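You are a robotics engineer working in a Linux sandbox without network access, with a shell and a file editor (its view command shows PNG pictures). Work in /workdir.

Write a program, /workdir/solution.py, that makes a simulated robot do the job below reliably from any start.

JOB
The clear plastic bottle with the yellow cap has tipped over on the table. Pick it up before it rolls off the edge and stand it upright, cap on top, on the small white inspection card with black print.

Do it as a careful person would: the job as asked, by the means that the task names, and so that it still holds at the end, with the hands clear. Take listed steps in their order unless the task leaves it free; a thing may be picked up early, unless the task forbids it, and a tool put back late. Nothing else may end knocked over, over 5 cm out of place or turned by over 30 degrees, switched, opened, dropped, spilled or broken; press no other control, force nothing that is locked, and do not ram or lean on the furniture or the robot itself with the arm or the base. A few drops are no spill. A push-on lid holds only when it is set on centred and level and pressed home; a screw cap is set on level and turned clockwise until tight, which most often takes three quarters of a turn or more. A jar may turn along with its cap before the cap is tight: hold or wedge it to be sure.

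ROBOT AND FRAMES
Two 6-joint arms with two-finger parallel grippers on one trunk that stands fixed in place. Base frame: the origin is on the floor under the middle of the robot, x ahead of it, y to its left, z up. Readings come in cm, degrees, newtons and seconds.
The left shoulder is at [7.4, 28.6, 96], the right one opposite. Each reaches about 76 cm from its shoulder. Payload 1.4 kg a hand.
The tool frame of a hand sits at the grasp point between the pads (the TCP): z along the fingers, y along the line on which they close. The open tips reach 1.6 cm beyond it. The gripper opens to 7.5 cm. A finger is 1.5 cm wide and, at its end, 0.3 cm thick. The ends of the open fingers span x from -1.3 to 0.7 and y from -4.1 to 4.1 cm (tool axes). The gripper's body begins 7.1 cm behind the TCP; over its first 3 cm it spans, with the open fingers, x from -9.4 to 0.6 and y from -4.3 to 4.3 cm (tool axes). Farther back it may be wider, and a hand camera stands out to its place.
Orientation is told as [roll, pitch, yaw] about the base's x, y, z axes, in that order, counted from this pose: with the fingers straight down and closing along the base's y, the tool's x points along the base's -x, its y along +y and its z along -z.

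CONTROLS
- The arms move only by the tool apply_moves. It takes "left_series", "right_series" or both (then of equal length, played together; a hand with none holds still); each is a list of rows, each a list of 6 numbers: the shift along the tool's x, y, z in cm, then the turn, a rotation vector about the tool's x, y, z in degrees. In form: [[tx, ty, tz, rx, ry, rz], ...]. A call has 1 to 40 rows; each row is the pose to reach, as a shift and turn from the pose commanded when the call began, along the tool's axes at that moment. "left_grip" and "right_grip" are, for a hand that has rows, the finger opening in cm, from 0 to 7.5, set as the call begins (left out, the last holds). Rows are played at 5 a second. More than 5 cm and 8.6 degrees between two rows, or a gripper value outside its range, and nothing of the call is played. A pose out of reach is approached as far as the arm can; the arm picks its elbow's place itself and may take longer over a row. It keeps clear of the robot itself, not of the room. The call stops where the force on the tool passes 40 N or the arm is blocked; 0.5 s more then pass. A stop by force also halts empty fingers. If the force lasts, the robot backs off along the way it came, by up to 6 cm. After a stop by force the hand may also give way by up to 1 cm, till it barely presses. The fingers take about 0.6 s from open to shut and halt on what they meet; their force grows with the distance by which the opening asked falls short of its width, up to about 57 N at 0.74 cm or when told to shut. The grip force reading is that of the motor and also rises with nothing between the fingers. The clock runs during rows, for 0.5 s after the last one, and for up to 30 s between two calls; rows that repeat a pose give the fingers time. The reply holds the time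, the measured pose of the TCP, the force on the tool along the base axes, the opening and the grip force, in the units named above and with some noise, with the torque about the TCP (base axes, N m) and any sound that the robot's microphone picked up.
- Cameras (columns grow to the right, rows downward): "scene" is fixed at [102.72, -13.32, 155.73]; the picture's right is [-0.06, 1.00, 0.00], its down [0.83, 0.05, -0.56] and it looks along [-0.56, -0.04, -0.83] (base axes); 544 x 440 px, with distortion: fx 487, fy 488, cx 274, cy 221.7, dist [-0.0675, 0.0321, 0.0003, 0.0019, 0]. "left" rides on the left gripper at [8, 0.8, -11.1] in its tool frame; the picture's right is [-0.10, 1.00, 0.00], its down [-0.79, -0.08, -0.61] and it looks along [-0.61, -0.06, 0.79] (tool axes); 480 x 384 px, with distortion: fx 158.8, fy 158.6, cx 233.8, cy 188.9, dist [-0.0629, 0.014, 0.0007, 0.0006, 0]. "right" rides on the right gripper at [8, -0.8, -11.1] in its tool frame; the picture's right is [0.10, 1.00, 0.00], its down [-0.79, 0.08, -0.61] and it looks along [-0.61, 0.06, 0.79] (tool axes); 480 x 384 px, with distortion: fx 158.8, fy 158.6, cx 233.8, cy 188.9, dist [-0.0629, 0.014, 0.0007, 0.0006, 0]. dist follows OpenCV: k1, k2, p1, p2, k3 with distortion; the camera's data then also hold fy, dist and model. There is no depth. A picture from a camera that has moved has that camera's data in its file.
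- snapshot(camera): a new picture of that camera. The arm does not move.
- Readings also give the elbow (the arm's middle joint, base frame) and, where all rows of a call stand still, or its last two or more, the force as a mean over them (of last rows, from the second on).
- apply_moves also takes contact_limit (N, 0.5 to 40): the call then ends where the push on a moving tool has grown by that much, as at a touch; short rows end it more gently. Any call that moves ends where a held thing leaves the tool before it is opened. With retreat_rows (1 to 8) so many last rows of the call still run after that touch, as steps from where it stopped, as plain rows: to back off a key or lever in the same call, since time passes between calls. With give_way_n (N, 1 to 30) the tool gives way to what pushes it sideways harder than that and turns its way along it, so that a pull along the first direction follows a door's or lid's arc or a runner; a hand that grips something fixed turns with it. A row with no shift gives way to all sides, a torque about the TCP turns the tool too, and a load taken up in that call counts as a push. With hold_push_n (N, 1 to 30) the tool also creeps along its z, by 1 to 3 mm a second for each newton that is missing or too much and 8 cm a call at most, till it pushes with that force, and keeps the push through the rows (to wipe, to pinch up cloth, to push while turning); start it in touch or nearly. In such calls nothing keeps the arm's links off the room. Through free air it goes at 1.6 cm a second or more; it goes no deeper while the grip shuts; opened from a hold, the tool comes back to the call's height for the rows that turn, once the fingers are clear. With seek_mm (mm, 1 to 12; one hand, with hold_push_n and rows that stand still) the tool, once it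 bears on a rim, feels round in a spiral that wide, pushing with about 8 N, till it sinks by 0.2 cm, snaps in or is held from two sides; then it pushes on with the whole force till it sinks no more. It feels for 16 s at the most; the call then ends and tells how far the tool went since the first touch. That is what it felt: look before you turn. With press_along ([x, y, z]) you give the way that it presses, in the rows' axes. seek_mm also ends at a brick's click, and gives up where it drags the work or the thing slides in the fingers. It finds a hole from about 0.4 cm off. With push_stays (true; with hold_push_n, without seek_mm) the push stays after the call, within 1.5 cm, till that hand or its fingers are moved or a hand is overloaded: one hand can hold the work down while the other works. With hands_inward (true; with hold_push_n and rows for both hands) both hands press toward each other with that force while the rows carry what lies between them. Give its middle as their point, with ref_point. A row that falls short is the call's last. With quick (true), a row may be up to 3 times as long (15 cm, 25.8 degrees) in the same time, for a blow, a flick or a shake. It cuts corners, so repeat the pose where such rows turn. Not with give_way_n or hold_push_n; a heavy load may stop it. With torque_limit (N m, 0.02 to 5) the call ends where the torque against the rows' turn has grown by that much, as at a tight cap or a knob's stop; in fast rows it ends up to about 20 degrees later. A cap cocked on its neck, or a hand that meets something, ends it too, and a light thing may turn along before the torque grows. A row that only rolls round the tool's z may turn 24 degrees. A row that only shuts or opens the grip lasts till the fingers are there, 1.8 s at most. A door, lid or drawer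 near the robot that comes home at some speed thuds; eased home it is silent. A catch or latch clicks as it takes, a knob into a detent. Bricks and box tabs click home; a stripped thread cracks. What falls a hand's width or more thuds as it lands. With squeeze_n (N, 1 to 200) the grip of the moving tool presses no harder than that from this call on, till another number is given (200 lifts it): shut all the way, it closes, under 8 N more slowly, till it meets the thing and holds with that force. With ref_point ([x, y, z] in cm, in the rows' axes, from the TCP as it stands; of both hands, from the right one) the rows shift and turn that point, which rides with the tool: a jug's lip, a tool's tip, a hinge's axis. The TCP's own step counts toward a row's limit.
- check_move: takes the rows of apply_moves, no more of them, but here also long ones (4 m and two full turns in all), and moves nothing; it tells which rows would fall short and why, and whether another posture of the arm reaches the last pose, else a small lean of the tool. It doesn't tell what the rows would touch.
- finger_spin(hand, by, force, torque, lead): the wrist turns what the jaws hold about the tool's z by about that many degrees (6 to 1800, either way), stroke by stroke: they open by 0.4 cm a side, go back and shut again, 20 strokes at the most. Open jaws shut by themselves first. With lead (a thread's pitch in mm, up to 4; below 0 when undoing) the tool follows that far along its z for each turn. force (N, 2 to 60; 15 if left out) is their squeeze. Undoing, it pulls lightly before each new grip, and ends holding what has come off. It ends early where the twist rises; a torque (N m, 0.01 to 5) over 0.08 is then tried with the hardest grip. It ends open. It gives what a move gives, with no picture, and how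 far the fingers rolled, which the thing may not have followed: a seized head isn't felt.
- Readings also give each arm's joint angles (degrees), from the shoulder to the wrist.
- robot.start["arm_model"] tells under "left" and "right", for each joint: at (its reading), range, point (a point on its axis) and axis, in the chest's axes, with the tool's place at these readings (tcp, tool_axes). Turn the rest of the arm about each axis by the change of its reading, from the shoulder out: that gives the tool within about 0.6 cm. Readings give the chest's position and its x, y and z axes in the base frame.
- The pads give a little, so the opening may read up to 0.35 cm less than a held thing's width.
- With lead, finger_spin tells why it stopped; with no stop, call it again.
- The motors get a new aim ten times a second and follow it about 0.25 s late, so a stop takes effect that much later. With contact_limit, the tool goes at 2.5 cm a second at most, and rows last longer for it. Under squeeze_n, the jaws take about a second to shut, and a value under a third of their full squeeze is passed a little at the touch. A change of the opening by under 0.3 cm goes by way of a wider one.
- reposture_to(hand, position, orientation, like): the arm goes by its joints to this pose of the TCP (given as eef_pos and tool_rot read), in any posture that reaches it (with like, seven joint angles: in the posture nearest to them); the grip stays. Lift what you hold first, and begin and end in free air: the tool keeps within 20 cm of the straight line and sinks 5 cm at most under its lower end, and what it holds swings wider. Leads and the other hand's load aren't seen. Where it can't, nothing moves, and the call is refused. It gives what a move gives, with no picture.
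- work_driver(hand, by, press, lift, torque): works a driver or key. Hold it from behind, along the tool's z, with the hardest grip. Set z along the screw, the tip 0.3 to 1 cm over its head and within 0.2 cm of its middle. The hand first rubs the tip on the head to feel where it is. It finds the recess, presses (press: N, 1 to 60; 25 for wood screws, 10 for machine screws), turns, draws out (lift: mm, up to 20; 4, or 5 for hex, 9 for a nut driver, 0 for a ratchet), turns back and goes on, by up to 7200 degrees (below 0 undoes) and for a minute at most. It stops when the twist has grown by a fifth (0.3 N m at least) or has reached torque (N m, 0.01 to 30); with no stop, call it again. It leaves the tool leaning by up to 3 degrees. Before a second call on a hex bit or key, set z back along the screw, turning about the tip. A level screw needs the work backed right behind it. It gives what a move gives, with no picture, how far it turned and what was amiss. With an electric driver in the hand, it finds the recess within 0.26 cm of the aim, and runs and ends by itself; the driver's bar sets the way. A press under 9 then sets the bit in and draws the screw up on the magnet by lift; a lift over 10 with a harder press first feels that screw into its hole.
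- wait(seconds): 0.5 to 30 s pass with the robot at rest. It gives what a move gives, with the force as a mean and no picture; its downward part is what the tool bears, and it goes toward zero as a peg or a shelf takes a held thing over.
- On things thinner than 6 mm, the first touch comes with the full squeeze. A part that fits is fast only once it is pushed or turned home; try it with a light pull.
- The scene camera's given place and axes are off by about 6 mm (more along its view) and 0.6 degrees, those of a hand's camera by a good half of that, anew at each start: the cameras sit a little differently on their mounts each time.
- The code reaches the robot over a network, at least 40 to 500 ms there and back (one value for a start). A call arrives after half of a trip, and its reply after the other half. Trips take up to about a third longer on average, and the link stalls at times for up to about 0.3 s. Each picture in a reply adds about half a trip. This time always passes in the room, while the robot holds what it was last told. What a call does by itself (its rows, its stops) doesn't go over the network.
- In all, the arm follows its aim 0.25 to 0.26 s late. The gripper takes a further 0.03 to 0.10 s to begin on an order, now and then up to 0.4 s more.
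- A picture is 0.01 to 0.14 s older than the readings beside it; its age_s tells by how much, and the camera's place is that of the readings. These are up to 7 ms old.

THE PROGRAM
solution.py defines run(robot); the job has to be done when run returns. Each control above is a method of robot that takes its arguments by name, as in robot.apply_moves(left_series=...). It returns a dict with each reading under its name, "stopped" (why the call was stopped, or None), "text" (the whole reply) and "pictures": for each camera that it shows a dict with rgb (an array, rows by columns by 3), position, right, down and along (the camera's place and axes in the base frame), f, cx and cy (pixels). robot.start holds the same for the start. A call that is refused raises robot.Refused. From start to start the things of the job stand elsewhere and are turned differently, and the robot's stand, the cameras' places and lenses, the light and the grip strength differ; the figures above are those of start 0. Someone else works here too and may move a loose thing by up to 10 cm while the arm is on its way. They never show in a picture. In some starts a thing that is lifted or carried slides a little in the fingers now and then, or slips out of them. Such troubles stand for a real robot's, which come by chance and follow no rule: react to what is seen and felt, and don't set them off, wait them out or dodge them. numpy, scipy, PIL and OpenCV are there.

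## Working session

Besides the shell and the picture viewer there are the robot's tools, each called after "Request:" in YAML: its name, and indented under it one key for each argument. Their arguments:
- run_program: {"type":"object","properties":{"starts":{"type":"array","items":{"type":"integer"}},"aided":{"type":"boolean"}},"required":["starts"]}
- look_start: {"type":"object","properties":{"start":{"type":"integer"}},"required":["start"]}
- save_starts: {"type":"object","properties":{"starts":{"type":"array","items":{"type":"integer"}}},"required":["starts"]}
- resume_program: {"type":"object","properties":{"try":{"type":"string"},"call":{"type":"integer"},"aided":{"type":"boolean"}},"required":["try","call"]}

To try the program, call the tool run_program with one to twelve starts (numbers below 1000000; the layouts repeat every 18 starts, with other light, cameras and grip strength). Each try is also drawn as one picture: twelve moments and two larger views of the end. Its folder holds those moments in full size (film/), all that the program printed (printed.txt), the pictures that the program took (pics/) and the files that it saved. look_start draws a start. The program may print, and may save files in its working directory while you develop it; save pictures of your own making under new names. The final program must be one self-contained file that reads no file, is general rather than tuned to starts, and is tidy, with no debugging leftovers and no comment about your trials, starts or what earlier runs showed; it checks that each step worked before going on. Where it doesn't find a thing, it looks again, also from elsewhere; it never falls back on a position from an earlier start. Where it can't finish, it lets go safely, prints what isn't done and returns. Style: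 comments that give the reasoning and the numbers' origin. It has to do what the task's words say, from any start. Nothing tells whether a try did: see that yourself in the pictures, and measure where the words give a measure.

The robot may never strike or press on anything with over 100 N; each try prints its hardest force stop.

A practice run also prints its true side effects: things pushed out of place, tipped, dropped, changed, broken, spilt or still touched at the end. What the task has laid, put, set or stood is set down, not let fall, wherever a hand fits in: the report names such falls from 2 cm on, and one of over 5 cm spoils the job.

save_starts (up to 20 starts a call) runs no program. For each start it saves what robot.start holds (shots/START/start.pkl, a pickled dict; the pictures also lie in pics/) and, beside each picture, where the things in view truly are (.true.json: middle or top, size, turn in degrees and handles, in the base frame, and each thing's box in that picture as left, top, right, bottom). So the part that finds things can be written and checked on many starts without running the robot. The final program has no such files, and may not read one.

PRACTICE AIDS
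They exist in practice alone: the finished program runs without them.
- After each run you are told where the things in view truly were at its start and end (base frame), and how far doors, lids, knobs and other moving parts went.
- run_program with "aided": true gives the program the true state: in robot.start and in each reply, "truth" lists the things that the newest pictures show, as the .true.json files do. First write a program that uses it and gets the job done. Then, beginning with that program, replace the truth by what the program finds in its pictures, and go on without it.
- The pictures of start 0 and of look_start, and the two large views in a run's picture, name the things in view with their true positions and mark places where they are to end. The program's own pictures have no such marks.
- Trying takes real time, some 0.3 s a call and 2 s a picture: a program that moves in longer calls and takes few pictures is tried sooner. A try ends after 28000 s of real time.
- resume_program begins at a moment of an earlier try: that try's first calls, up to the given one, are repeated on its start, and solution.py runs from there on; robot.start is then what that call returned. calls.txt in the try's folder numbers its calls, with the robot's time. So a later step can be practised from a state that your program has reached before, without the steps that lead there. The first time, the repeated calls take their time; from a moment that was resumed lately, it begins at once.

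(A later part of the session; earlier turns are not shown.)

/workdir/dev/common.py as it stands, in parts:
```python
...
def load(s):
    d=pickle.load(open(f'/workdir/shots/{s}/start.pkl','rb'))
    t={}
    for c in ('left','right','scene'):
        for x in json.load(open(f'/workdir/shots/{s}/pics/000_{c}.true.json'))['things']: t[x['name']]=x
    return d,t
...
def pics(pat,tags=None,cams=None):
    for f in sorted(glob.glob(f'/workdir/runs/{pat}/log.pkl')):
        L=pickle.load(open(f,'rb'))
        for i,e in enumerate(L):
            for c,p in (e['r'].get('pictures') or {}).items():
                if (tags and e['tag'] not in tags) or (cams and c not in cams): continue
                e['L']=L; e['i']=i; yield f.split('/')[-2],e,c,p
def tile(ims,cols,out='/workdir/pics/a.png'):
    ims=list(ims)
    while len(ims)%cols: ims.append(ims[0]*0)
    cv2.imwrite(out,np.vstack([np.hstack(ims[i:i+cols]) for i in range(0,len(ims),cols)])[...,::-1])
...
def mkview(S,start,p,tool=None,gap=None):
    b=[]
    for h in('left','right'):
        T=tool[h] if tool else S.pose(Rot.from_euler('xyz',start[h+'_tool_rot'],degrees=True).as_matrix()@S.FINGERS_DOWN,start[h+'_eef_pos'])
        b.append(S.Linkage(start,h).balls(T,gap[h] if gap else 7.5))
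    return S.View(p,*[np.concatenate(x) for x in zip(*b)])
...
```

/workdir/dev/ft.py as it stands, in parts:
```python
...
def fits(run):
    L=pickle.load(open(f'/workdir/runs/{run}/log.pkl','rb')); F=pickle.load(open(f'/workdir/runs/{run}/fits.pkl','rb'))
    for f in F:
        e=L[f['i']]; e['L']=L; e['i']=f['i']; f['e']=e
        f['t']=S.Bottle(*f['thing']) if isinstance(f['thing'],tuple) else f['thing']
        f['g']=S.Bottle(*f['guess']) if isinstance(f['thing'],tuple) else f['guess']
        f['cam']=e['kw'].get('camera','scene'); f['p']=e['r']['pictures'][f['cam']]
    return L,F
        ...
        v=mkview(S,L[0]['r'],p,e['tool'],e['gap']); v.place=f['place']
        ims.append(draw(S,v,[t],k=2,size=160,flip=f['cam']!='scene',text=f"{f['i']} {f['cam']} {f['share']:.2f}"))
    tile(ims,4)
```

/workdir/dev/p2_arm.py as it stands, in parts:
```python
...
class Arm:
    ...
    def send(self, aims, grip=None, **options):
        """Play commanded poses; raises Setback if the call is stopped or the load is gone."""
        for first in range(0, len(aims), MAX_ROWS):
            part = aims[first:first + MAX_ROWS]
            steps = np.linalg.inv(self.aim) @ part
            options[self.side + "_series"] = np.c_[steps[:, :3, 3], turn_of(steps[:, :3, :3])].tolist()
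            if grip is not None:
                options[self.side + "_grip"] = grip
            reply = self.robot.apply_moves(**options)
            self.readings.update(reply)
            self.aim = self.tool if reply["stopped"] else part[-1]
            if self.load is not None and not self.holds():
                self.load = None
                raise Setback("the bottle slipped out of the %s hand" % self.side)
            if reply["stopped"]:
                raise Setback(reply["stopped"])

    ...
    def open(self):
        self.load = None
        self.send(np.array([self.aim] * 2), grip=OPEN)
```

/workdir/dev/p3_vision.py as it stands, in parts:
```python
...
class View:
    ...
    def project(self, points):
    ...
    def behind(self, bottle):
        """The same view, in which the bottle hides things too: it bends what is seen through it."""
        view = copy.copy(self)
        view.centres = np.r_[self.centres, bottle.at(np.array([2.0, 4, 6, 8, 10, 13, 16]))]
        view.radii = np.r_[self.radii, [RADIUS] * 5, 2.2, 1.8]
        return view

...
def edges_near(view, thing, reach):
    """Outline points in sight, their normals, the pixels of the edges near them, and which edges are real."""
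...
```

Request:
run_program:
  starts: [22,27,28,34,37,38,39,40,43,45,46,47]
  aided: true

```text
start 22: the program ran to its end; ended at 55 s after 31 calls; force stops 0; side effects: none; picture: runs/011_start22/film.png
truly, at the start (base frame, cm): cleaner bottle middle [72.8, 0.9, 78.8], turned -90.0 degrees; inspection card middle [71.7, -10.3, 76.1], turned 20.0 degrees; pen middle [61.5, 1.6, 76.4], turned -90.0 degrees
truly, at the end (base frame, cm): cleaner bottle middle [71.9, -10.3, 85.0], turned -117.0 degrees; inspection card middle [71.9, -10.3, 76.1], turned 20.0 degrees; bottle cap middle [71.9, -10.3, 93.2], turned -117.0 degrees; pen middle [61.5, 1.6, 76.4], turned -90.0 degrees
The bottle stands on the card.

start 27: the program ran to its end; ended at 95 s after 43 calls; force stops 0; side effects: red pen on the floor; red pen was pushed out of place; picture: runs/011_start27/film.png
truly, at the start (base frame, cm): cleaner bottle middle [77.8, 21.9, 78.8], turned -90.0 degrees; inspection card middle [73.7, -14.0, 76.1], turned -161.0 degrees
truly, at the end (base frame, cm): cleaner bottle middle [74.1, -13.9, 85.0], turned -141.0 degrees; inspection card middle [73.7, -14.0, 76.1], turned -161.0 degrees; bottle cap middle [74.1, -13.9, 93.2], turned -141.0 degrees
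Setback: the bottle slipped out of the left hand.
The bottle stands on the card.

start 28: the program ran to its end; ended at 92 s after 42 calls; force stops 0; side effects: none; picture: runs/011_start28/film.png
truly, at the start (base frame, cm): cleaner bottle middle [72.7, 13.1, 78.8], turned -90.0 degrees; inspection card middle [63.2, -19.4, 76.1], turned 165.0 degrees; pen middle [61.5, 13.8, 76.4], turned -90.0 degrees
truly, at the end (base frame, cm): cleaner bottle middle [63.5, -19.3, 85.0], turned -148.0 degrees; inspection card middle [63.6, -19.4, 76.1], turned 165.0 degrees; bottle cap middle [63.5, -19.3, 93.2], turned -148.0 degrees; pen middle [61.5, 13.8, 76.4], turned -90.0 degrees
Setback: the bottle slipped out of the left hand.
The bottle stands on the card.

start 34: the program ran to its end; ended at 52 s after 30 calls; force stops 0; side effects: none; picture: runs/011_start34/film.png
truly, at the start (base frame, cm): cleaner bottle middle [67.8, 24.5, 78.8], turned -90.0 degrees; inspection card middle [58.8, 6.9, 76.1], turned -26.0 degrees; pen middle [56.5, 25.3, 76.4], turned -90.0 degrees
truly, at the end (base frame, cm): cleaner bottle middle [59.0, 7.3, 85.0], turned -123.0 degrees; inspection card middle [58.8, 6.9, 76.1], turned -26.0 degrees; pen middle [56.5, 25.3, 76.4], turned -90.0 degrees; bottle cap middle [59.0, 7.3, 93.2], turned -123.0 degrees
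The bottle stands on the card.

start 37: the program ran to its end; ended at 51 s after 30 calls; force stops 0; side effects: none; picture: runs/011_start37/film.png
truly, at the start (base frame, cm): cleaner bottle middle [72.8, 19.4, 78.8], turned -90.0 degrees; inspection card middle [67.4, 1.0, 76.1], turned -148.0 degrees; pen middle [61.5, 20.2, 76.4], turned -90.0 degrees
truly, at the end (base frame, cm): cleaner bottle middle [67.6, 1.3, 85.0], turned -130.0 degrees; inspection card middle [67.4, 1.0, 76.1], turned -148.0 degrees; pen middle [61.5, 20.2, 76.4], turned -90.0 degrees; bottle cap middle [67.6, 1.3, 93.2], turned -130.0 degrees
The bottle stands on the card.

start 38: the program ran to its end; ended at 73 s after 37 calls; force stops 0; side effects: none; picture: runs/011_start38/film.png
truly, at the start (base frame, cm): cleaner bottle middle [72.8, -1.4, 78.8], turned -90.0 degrees; inspection card middle [73.9, -17.5, 76.1], turned -165.0 degrees; pen middle [61.5, -0.7, 76.4], turned -90.0 degrees
truly, at the end (base frame, cm): cleaner bottle middle [75.3, -17.2, 85.0], turned -155.0 degrees; inspection card middle [73.9, -17.5, 76.1], turned -165.0 degrees; bottle cap middle [75.3, -17.2, 93.2], turned -155.0 degrees; pen middle [61.5, -0.7, 76.4], turned -90.0 degrees
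Setback: the card is no longer where it was seen.
The bottle stands on the card.

start 39: the program ran to its end; ended at 49 s after 29 calls; force stops 0; side effects: none; picture: runs/011_start39/film.png
truly, at the start (base frame, cm): cleaner bottle middle [67.8, 18.5, 78.8], turned -90.0 degrees; inspection card middle [58.3, -15.7, 76.1], turned 118.0 degrees; pen middle [56.5, 19.3, 76.4], turned -90.0 degrees
truly, at the end (base frame, cm): cleaner bottle middle [58.9, -15.5, 85.0], turned -144.0 degrees; inspection card middle [58.3, -15.7, 76.1], turned 118.0 degrees; bottle cap middle [58.9, -15.5, 93.2], turned -144.0 degrees; pen middle [56.5, 19.3, 76.4], turned -90.0 degrees
The bottle stands on the card.

start 40: the program ran to its end; ended at 52 s after 30 calls; force stops 0; side effects: none; picture: runs/011_start40/film.png
truly, at the start (base frame, cm): cleaner bottle middle [72.8, 0.9, 78.8], turned -90.0 degrees; inspection card middle [71.7, -10.3, 76.1], turned 20.0 degrees; pen middle [61.5, 1.6, 76.4], turned -90.0 degrees
truly, at the end (base frame, cm): cleaner bottle middle [71.9, -10.4, 85.0], turned -142.0 degrees; inspection card middle [71.7, -10.3, 76.1], turned 20.0 degrees; bottle cap middle [71.9, -10.4, 93.2], turned -142.0 degrees; pen middle [61.5, 1.6, 76.4], turned -90.0 degrees
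The bottle stands on the card.

start 43: the program ran to its end; ended at 50 s after 30 calls; force stops 0; side effects: none; picture: runs/011_start43/film.png
truly, at the start (base frame, cm): cleaner bottle middle [72.8, 3.9, 78.8], turned -90.0 degrees; inspection card middle [73.0, -16.4, 76.1], turned 148.0 degrees; pen middle [61.5, 4.6, 76.4], turned -90.0 degrees
truly, at the end (base frame, cm): cleaner bottle middle [73.2, -16.3, 85.0], turned -125.0 degrees; inspection card middle [73.0, -16.4, 76.1], turned 148.0 degrees; bottle cap middle [73.2, -16.3, 93.2], turned -125.0 degrees; pen middle [61.5, 4.6, 76.4], turned -90.0 degrees
The bottle stands on the card.

start 45: the program ran to its end; ended at 54 s after 30 calls; force stops 0; side effects: none; picture: runs/011_start45/film.png
truly, at the start (base frame, cm): cleaner bottle middle [77.8, 21.9, 78.8], turned -90.0 degrees; inspection card middle [73.7, -14.0, 76.1], turned -161.0 degrees
truly, at the end (base frame, cm): cleaner bottle middle [74.1, -14.0, 85.0], turned -131.0 degrees; inspection card middle [73.8, -14.0, 76.1], turned -161.0 degrees; pen middle [66.5, 22.6, 76.4], turned -90.0 degrees; bottle cap middle [74.1, -14.0, 93.2], turned -131.0 degrees
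The bottle stands on the card.

start 46: the program ran to its end; ended at 57 s after 30 calls; force stops 0; side effects: none; picture: runs/011_start46/film.png
truly, at the start (base frame, cm): cleaner bottle middle [72.7, 13.1, 78.8], turned -90.0 degrees; inspection card middle [63.2, -19.4, 76.1], turned 165.0 degrees
truly, at the end (base frame, cm): cleaner bottle middle [63.8, -19.3, 85.0], turned -151.0 degrees; inspection card middle [63.3, -19.4, 76.1], turned 165.0 degrees; bottle cap middle [63.8, -19.3, 93.2], turned -151.0 degrees; pen middle [61.5, 13.8, 76.4], turned -90.0 degrees
The bottle stands on the card.

start 47: the program ran to its end; ended at 57 s after 30 calls; force stops 0; side effects: none; picture: runs/011_start47/film.png
truly, at the start (base frame, cm): cleaner bottle middle [72.8, 26.7, 78.8], turned -89.0 degrees; inspection card middle [74.5, -5.3, 76.1], turned -12.0 degrees; pen middle [61.5, 27.4, 76.4], turned -90.0 degrees
truly, at the end (base frame, cm): cleaner bottle middle [74.9, -5.1, 85.0], turned -138.0 degrees; inspection card middle [74.9, -5.2, 76.1], turned -12.0 degrees; pen middle [61.5, 27.4, 76.4], turned -90.0 degrees; bottle cap middle [74.9, -5.1, 93.2], turned -138.0 degrees
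The bottle stands on the card.
```

```bash
cd /workdir/dev && python tl.py 011_start27 0 16 | cut -c1-200; python - <<'E'
import pickle
L=pickle.load(open('/workdir/runs/011_start27/log.pkl','rb'))
for i,e in enumerate(L[:16]): print(i,e['time'],e['truth'].get('pen',{}).get('centre'))
E
python tl.py 011_start38 13 36 | cut -c1-170; python ft.py 011_start38 14 40
```

```text
0  start []  
1 step/pick/send_free/travel l 5.9 19 [65.6 21.  90.8] gap 7.52 ([77.8, 21.9, 78.8], -90.0, 91) [ 2.6  1.  16.9]   
2 step/pick/look snapshot ['left']  
3 step/pick/move l 8.9 6 [69.6 21.5 84.5] gap 7.52 ([77.8, 21.9, 78.8], -90.0, 91) [-0.1  0.7 10. ]   
4 step/pick/look snapshot ['left']  
5 step/pick/move l 12.2 7 [73.7 21.8 79.6] gap 7.52 ([77.8, 21.9, 78.8], -90.0, 91) [-1.8  0.3  3.8]   
6 step/pick/shut l 14.2 4 [73.7 21.8 79.6] gap 5.55 ([77.8, 21.7, 78.8], -89.0, 91) [-1.7  0.1  3.8]   
7 step/pick l 16.2 5 [73.6 21.9 82.5] gap 5.55 ([77.6, 21.7, 81.4], -90.0, 91) [-1.4 -0.   3.9]   
8 step/hand_over/travel l 19.6 15 [70.   6.3 86.2] gap 0.02 ([74.2, 11.7, 78.9], -114.0, 90) [8.  5.5 2.5]  stopped in row 13 (left hand): the held thing left the tool; the comma ['thud']
9 clear_away/open l 21.4 2 [70.   6.5 86.2] gap 7.49 ([74.2, 11.7, 78.9], -114.0, 90) [7.9 5.4 2.6]   
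10 clear_away l 23.4 5 [65.4 11.1 89.3] gap 7.49 ([74.2, 11.7, 78.9], -114.0, 90) [8.  5.1 9.8]   
11 clear_away/park/travel l 27.2 14 [ 39.9  30.2 101.5] gap 7.49 ([74.2, 11.7, 78.9], -114.0, 90) [-21.2 -18.6  35.1]   
12 clear_away/park/travel r 30.2 10 [ 40.  -30.1 101.2] gap 7.51 ([74.2, 11.7, 78.9], -114.0, 90) [-21.1  42.   34.6]   
13 step/survey/overviews/look snapshot ['scene']  
14 step/pick/send_free/travel l 35.6 12 [64.2 16.6 90.9] gap 7.49 ([74.2, 11.7, 78.9], -114.0, 90) [ 3.2 -0.2 16.1]   
15 step/pick/look snapshot ['left']  
16 step/pick/move l 38.5 5 [66.7 15.1 84.8] gap 7.49 ([74.2, 11.7, 78.9], -114.0, 90) [-0.5  0.3 10.1]   
0 0.0 None
1 5.9 [66.5, 22.6, 76.4]
2 5.9 [66.5, 22.6, 76.4]
3 8.9 [66.5, 22.6, 76.4]
4 8.9 [66.5, 22.6, 76.4]
5 12.2 [66.5, 22.6, 76.4]
6 14.2 [66.5, 22.6, 76.4]
7 16.2 [66.5, 22.6, 76.4]
8 19.6 None
9 21.4 None
10 23.4 None
11 27.2 None
12 30.2 None
13 30.2 None
14 35.6 None
15 35.6 None
13 step/hand_over/move r 27.6 6 [70.7 -0.8 86.9] gap 7.51 ([71.3, -2.2, 87.1], -151.0, 80) [-1.4 -0.1 -0.7]   
14 step/hand_over/shut r 29.5 4 [70.8 -0.7 87.2] gap 5.71 ([71.3, -2.1, 86.9], -151.0, 81) [-1.2 -0.5 -0.7]   
15 step/hand_over/open l 31.0 2 [69.1  2.4 87.5] gap 7.45 ([71.2, -2.2, 86.6], -151.0, 81) [-0.4 -0.   5.2]   
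16 step/hand_over/clear_away l 33.0 5 [66.2  8.6 89. ] gap 7.45 ([71.2, -2.1, 86.5], -151.0, 81) [-0.4 -0.  12.1]   
17 step/hand_over/clear_away/park/travel l 37.0 15 [ 39.9  29.9 101.3] gap 7.45 ([71.2, -2.1, 86.4], -151.0, 81) [-22.  -32.1  26.7]   
18 step/stand/travel r 41.7 19 [ 71.5 -19.1  87. ] gap 5.5 ([70.9, -19.2, 86.8], -155.0, 3) [ 0.4 -0.1 -0.5]   
19 step/stand/aim_at_card/look snapshot ['right']  
20 step/stand/find_card_again/overviews/look snapshot ['scene']  
21 step/stand/find_card_again/overviews/send_free/travel l 46.0 9 [ 54.2  18.  100. ] gap 7.45 ([70.9, -19.2, 86.8], -155.0, 3) [ -6.  -37.2  20.4]   
22 step/stand/find_card_again/overviews/look snapshot ['left']  
23 clear_away l 49.0 5 [ 50.1  18.  105.9] gap 7.45 ([70.9, -19.2, 86.8], -155.0, 3) [ -5.7 -37.3  27.6]   
24 clear_away/park/travel l 51.5 8 [ 40.   30.  101.3] gap 7.45 ([70.9, -19.2, 86.8], -155.0, 3) [-21.6 -49.3  26.2]   
25 step/stand/travel r 53.1 3 [ 72.2 -19.2  88.4] gap 5.5 ([71.7, -19.5, 88.3], -155.0, 3) [ 0.3 -0.2 -0.4]   
26 step/stand/aim_at_card/look snapshot ['right']  
27 step/stand/move r 55.9 6 [ 75.1 -17.7  86.7] gap 5.5 ([74.7, -18.2, 86.4], -155.0, 5) [ 0.5 -0.4 -0.3]   
28 step/stand/aim_at_card/look snapshot ['right']  
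29 step/stand/touch_down r 58.5 5 [ 75.1 -17.4  85.4] gap 5.5 ([74.7, -17.9, 85.1], -155.0, 4) [ 0.4 -0.4 -0.3]   
30 step/stand/touch_down r 59.8 2 [ 75.4 -17.6  85.4] gap 5.5 ([74.9, -17.8, 85.2], -155.0, 5) [ 0.4 -0.1 -0.4]   
31 step/stand/let_go/open r 61.3 2 [ 75.5 -17.4  85.7] gap 7.49 ([75.3, -17.2, 85.0], -155.0, 0) [0.7 0.3 0.1]   
32 step/stand/let_go/look snapshot ['right']  
33 step/stand/let_go r 65.7 13 [ 64.8 -18.9  90.7] gap 7.49 ([75.3, -17.2, 85.0], -155.0, 0) [ 0.9 -0.1 12. ]   
34 step/stand/look snapshot ['right']  
35 finish/clear_away/park/travel l 68.0 3 [ 39.9  30.  100.9] gap 7.45 ([75.3, -17.2, 85.0], -155.0, 0) [-25.4 -47.2  29.3]   
36 finish/clear_away r 69.9 5 [ 58.5 -20.   93.7] gap 7.49 ([75.3, -17.2, 85.0], -155.0, 0) [ 1.3 -0.2 19.1]   
19 right see_load/fit_bottle 0.88 [ 71.23 -19.23  78.53] [-0. -0.  1.] from [ 71.32 -19.06  79.14] mount [-0.1  0.1  1. ]
19 right stand/aim_at_card 0.0 [ 74.89 -18.41  76.45] [-0.01 -0.01  1.  ] from [ 74.89 -18.41  76.45] mount [-0.1  0.1  1. ]
22 left find_card_again/find_card 1.0 [ 75.78 -18.97  76.85] [-0.05  0.02  1.  ] from [ 76.  -20.   76.2] mount [ 0.6  0.6 -0.4]
26 right see_load/fit_bottle 0.8 [ 72.33 -19.53  80.01] [-0.05  0.02  1.  ] from [ 72.42 -19.51  79.96] mount [-0.1  0.1  1. ]
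26 right stand/aim_at_card 1.0 [ 75.31 -17.9   77.05] [-0.03  0.01  1.  ] from [ 75.78 -18.97  76.85] mount [-0.1  0.1  1. ]
28 right see_load/fit_bottle 0.87 [ 75.72 -17.82  78.22] [-0.08  0.01  1.  ] from [ 75.18 -17.94  78.36] mount [-0.1  0.1  1. ]
28 right stand/aim_at_card 1.0 [ 75.22 -17.58  77.06] [-0.03  0.    1.  ] from [ 75.31 -17.9   77.05] mount [-0.1  0.1  1. ]
32 right let_go/fit_bottle 0.85 [ 75.69 -17.43  76.66] [-0.03  0.05  1.  ] from [ 75.69 -17.66  76.87] mount [-0.   0.1  1. ]
34 right stand/fit_bottle 0.9 [ 75.85 -17.54  76.84] [-0.03  0.05  1.  ] from [ 75.69 -17.43  76.66] mount [ 0. -0.  1.]
34 right step/stand 1.0 [ 74.19 -17.92  77.19] [-0.05  0.04  1.  ] from [ 75.22 -17.58  77.06] mount [ 0. -0.  1.]
```

View /workdir/runs/011_start27/film.png

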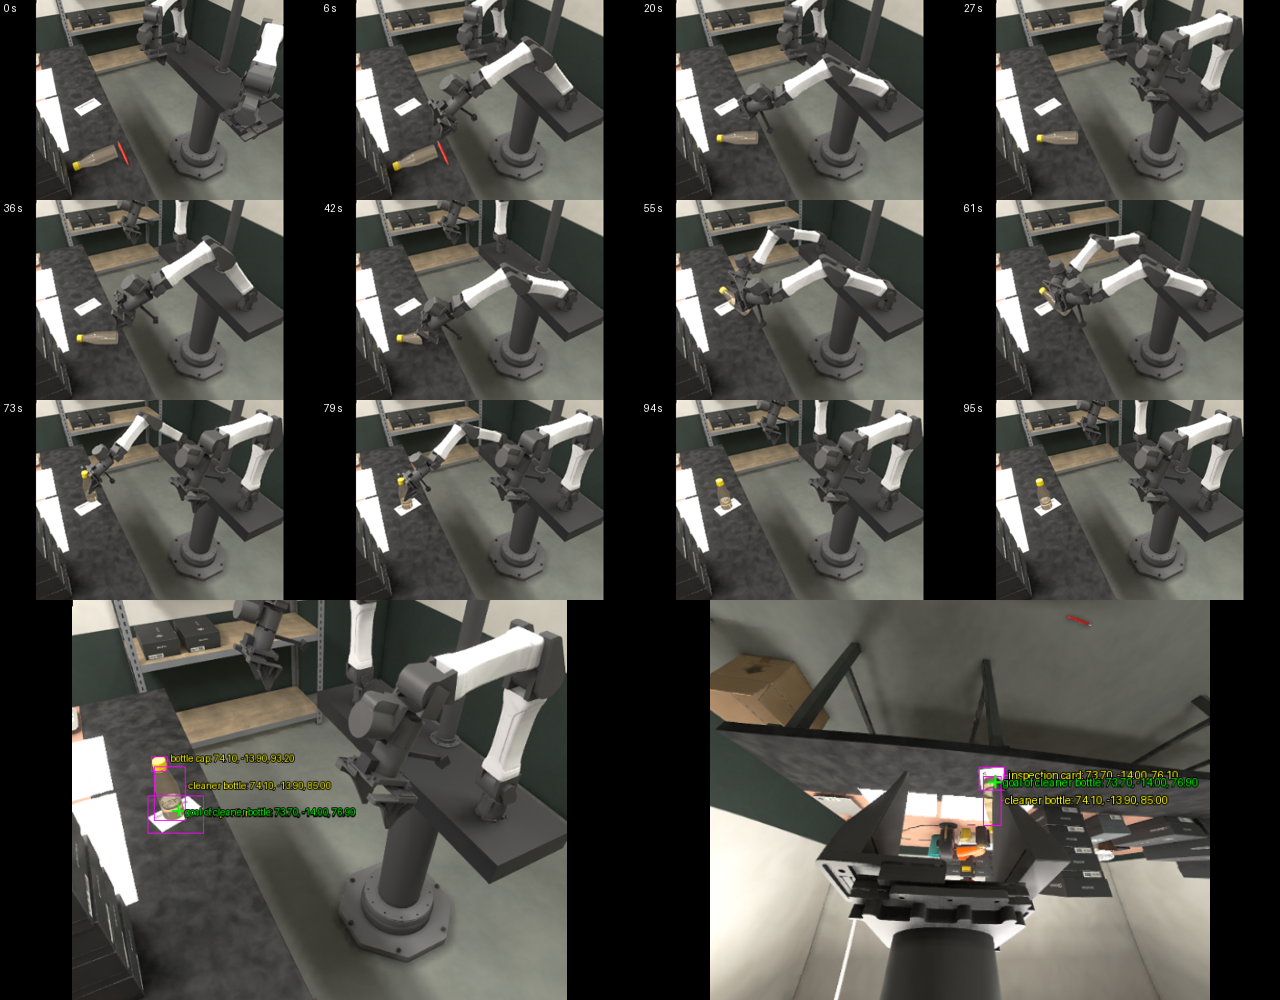

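```bash
cd /workdir/dev && cat > fv.py <<'E'
from ft import *
L,F=fits(sys.argv[1]); ims=[]
for i in map(int,sys.argv[2:]):
    e=L[i]; cam=e['kw'].get('camera','scene'); p=e['r']['pictures'][cam]; v=mkview(S,L[0]['r'],p,e['tool'],e['gap']); fs=[f for f in F if f['i']==i]
    if fs: v.place=fs[0]['place']
    k=1.33; im=cv2.resize(p['rgb'],None,fx=k,fy=k,interpolation=cv2.INTER_CUBIC); w=v
    for f in fs:
        P,n,_,real=S.edges_near(v if isinstance(f['t'],S.Bottle) else w,f['t'],3)
        if isinstance(f['t'],S.Bottle): w=v.behind(f['t'])
        for q,r in zip(v.project(P),real): cv2.circle(im,tuple(((q+.5)*k-.5).round().astype(int)),2,(0,255,255) if r else (255,0,255),-1)
    im=cv2.resize(im if cam=='scene' else np.ascontiguousarray(im[::-1,::-1]),(640,512)); cv2.putText(im,f'{i} {cam} '+' '.join(f"{f['share']:.2f}" for f in fs),(3,14),0,.5,(0,255,0)); ims.append(im)
tile(ims,2)
E
python fv.py 011_start38 19 20 26 28
```

```text
(no output)
```

View /workdir/pics/a.png

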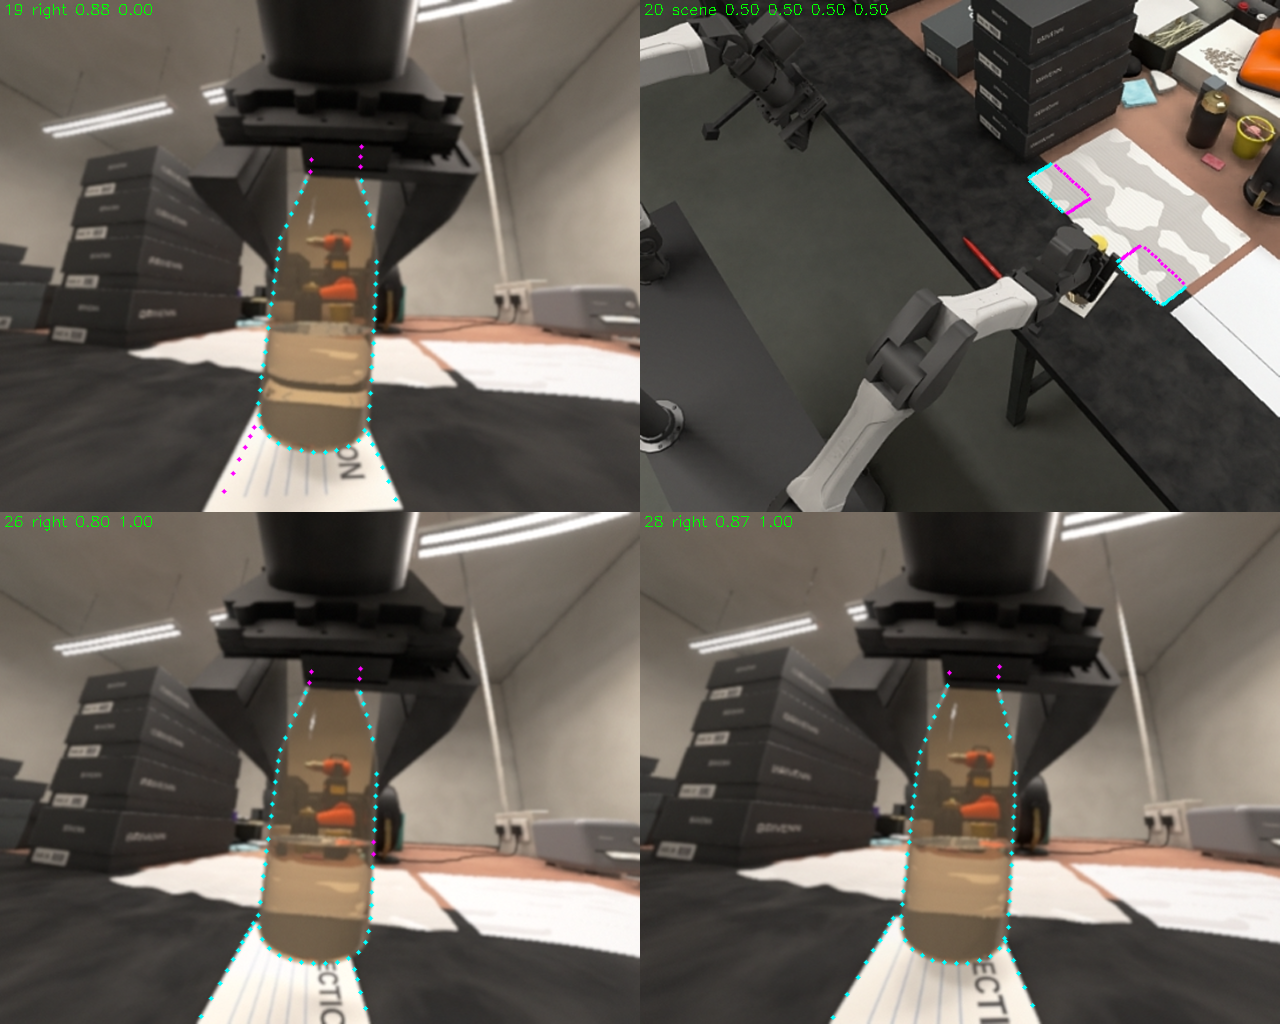

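```bash
cd /workdir/dev && cat > st.py <<'E'
from ft import *
import glob
np.set_printoptions(precision=1,suppress=True,linewidth=190)
for pat in sys.argv[1:]:
  for f in sorted(glob.glob(f'/workdir/runs/{pat}/log.pkl')):
    run=f.split('/')[-2]; L,F=fits(run)
    def last(*keys):
        for e in L[::-1]:
            if e['name']=='apply_moves' and all(k in e['stack'] for k in keys): return e
    def tb(e): return e['truth'].get('cleaner bottle',{}) if e else {}
    a,b,c=last('stand','travel') or last('stand','convey'),last('stand','move'),last('touch_down')
    B=[x for x in F if 'aim_at_card' in x['stack'] and isinstance(x['t'],S.Bottle)]; C=[x for x in F if 'aim_at_card' in x['stack'] and not isinstance(x['t'],S.Bottle)]
    sw=lambda x: np.degrees(np.cross(x['g'].axis,x['t'].axis)@x['e']['tool'][x['cam']][:3,1])
    t=L[-1]['truth']; 
    off=np.subtract(t['cleaner bottle']['centre'],t['inspection card']['centre'])[:2] if 'inspection card' in t and 'cleaner bottle' in t else None
    print(run,'tilt',[tb(e).get('tilt') for e in(a,b,c)],'z',[round(tb(e).get('centre',[0,0,85])[2]-85,1) for e in(a,b,c)],'swivel',np.array([sw(x) for x in B[-2:]]),'share',[round(x['share'],2) for x in B[-2:]+C[-2:]],'card n',np.degrees(C[-1]['t'][:2,2]),'off',off)
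E
python st.py '010*' '011*' | sed 's/np.float64//g'
```

```text
010_start19 tilt [3, 1, 4] z [3.6, 1.7, 0.1] swivel [3.2 1.2] share [(0.88), (0.9), (1.0), (1.0)] card n [ 0.  -3.3] off [0.2 0.3]
010_start21 tilt [3, 2, 2] z [2.8, 1.5, 0.1] swivel [ 2.3 -0.9] share [(0.82), (0.82), (1.0), (1.0)] card n [-2.4 -0.6] off [0. 0.]
010_start23 tilt [6, 2, 5] z [5.5, 1.8, 0.2] swivel [1.7 0.6] share [(0.86), (0.9), (0.82), (1.0)] card n [3.4 5.2] off [0.2 0.4]
010_start24 tilt [3, 1, 5] z [3.0, 1.6, 0.2] swivel [4.  1.3] share [(0.8), (0.81), (1.0), (1.0)] card n [ 0.  -1.2] off [0.6 0.3]
010_start25 tilt [3, 1, 3] z [2.7, 1.8, 0.1] swivel [1.7 1.1] share [(0.78), (0.88), (1.0), (1.0)] card n [-1.  1.] off [0.5 0.1]
010_start26 tilt [1, 1, 2] z [1.0, 1.6, 0.1] swivel [-0.9  0.1] share [(0.87), (0.87), (1.0), (1.0)] card n [-3.6 -0.9] off [1.2 0.6]
010_start28 tilt [5, 4, 6] z [4.5, 1.9, 0.2] swivel [1.6 0.8] share [(0.82), (0.79), (1.0), (1.0)] card n [2.2 1.4] off [0.3 0.1]
010_start30 tilt [3, 2, 3] z [3.1, 1.9, 0.1] swivel [2.1 0.8] share [(0.81), (0.81), (1.0), (1.0)] card n [-0.3 -0.7] off [0.4 0.2]
010_start32 tilt [1, 4, 6] z [3.9, 1.7, 0.2] swivel [4.6 0.7] share [(0.81), (0.81), (1.0), (1.0)] card n [1.6 1.5] off [0.1 0.1]
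010_start33 tilt [4, 6, 2] z [4.3, 0.9, 0.1] swivel [ 1.2 -3.8] share [(0.8), (0.9), (1.0), (1.0)] card n [ 3.2 -1.4] off [-0.1  0.3]
010_start34 tilt [4, 3, 4] z [4.1, 1.8, 0.1] swivel [ 0.4 -0.6] share [(0.94), (0.92), (1.0), (1.0)] card n [ 1.2 -1.4] off [0.4 0.4]
010_start36 tilt [4, 2, 4] z [3.0, 1.6, 0.1] swivel [ 3.4 -0.5] share [(0.88), (0.85), (1.0), (1.0)] card n [-2.4  0. ] off [ 0.1 -0.1]
011_start22 tilt [4, 2, 2] z [2.5, 1.7, 0.1] swivel [-3.1 -1.2] share [(0.93), (0.92), (1.0), (1.0)] card n [ 0.2 -0.3] off [0. 0.]
011_start27 tilt [2, 1, 3] z [2.5, 1.9, 0.1] swivel [2.4 0.4] share [(0.9), (0.88), (1.0), (1.0)] card n [-0.4 -0.9] off [0.4 0.1]
011_start28 tilt [4, 3, 6] z [4.2, 1.7, 0.2] swivel [0.8 2.4] share [(0.79), (0.83), (1.0), (1.0)] card n [2.2 1.5] off [-0.1  0.1]
011_start34 tilt [1, 1, 3] z [3.7, 1.8, 0.1] swivel [2.2 0.7] share [(0.92), (0.92), (1.0), (1.0)] card n [ 1.2 -1.3] off [0.2 0.4]
011_start37 tilt [2, 3, 3] z [3.6, 1.7, 0.1] swivel [ 1.7 -0.8] share [(0.88), (0.9), (1.0), (1.0)] card n [-1.1 -1.7] off [0.2 0.3]
011_start38 tilt [3, 5, 5] z [3.3, 1.4, 0.2] swivel [ 0.5 -2.9] share [(0.8), (0.87), (1.0), (1.0)] card n [-1.9  0. ] off [1.4 0.3]
011_start39 tilt [2, 1, 4] z [2.9, 1.8, 0.1] swivel [1.  0.4] share [(0.81), (0.79), (1.0), (1.0)] card n [-2.2 -0.5] off [0.6 0.2]
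011_start40 tilt [3, 3, 3] z [3.0, 1.5, 0.1] swivel [ 0.6 -1.2] share [(0.74), (0.76), (1.0), (1.0)] card n [ 0.2 -1.1] off [ 0.2 -0.1]
011_start43 tilt [2, 0, 2] z [2.3, 1.8, 0.1] swivel [1.5 0.8] share [(0.87), (0.88), (1.0), (1.0)] card n [-1.1  0.9] off [0.2 0.1]
011_start45 tilt [1, 1, 3] z [2.8, 1.8, 0.1] swivel [1.5 0.4] share [(0.83), (0.83), (1.0), (1.0)] card n [-0.8 -0.9] off [0.3 0. ]
011_start46 tilt [2, 2, 6] z [4.5, 1.6, 0.2] swivel [2.5 2.1] share [(0.78), (0.86), (1.0), (1.0)] card n [2.1 1.1] off [0.5 0.1]
011_start47 tilt [4, 1, 3] z [2.3, 1.7, 0.1] swivel [1.5 1.7] share [(0.88), (0.92), (1.0), (1.0)] card n [-1.9 -0.8] off [0.  0.1]
```

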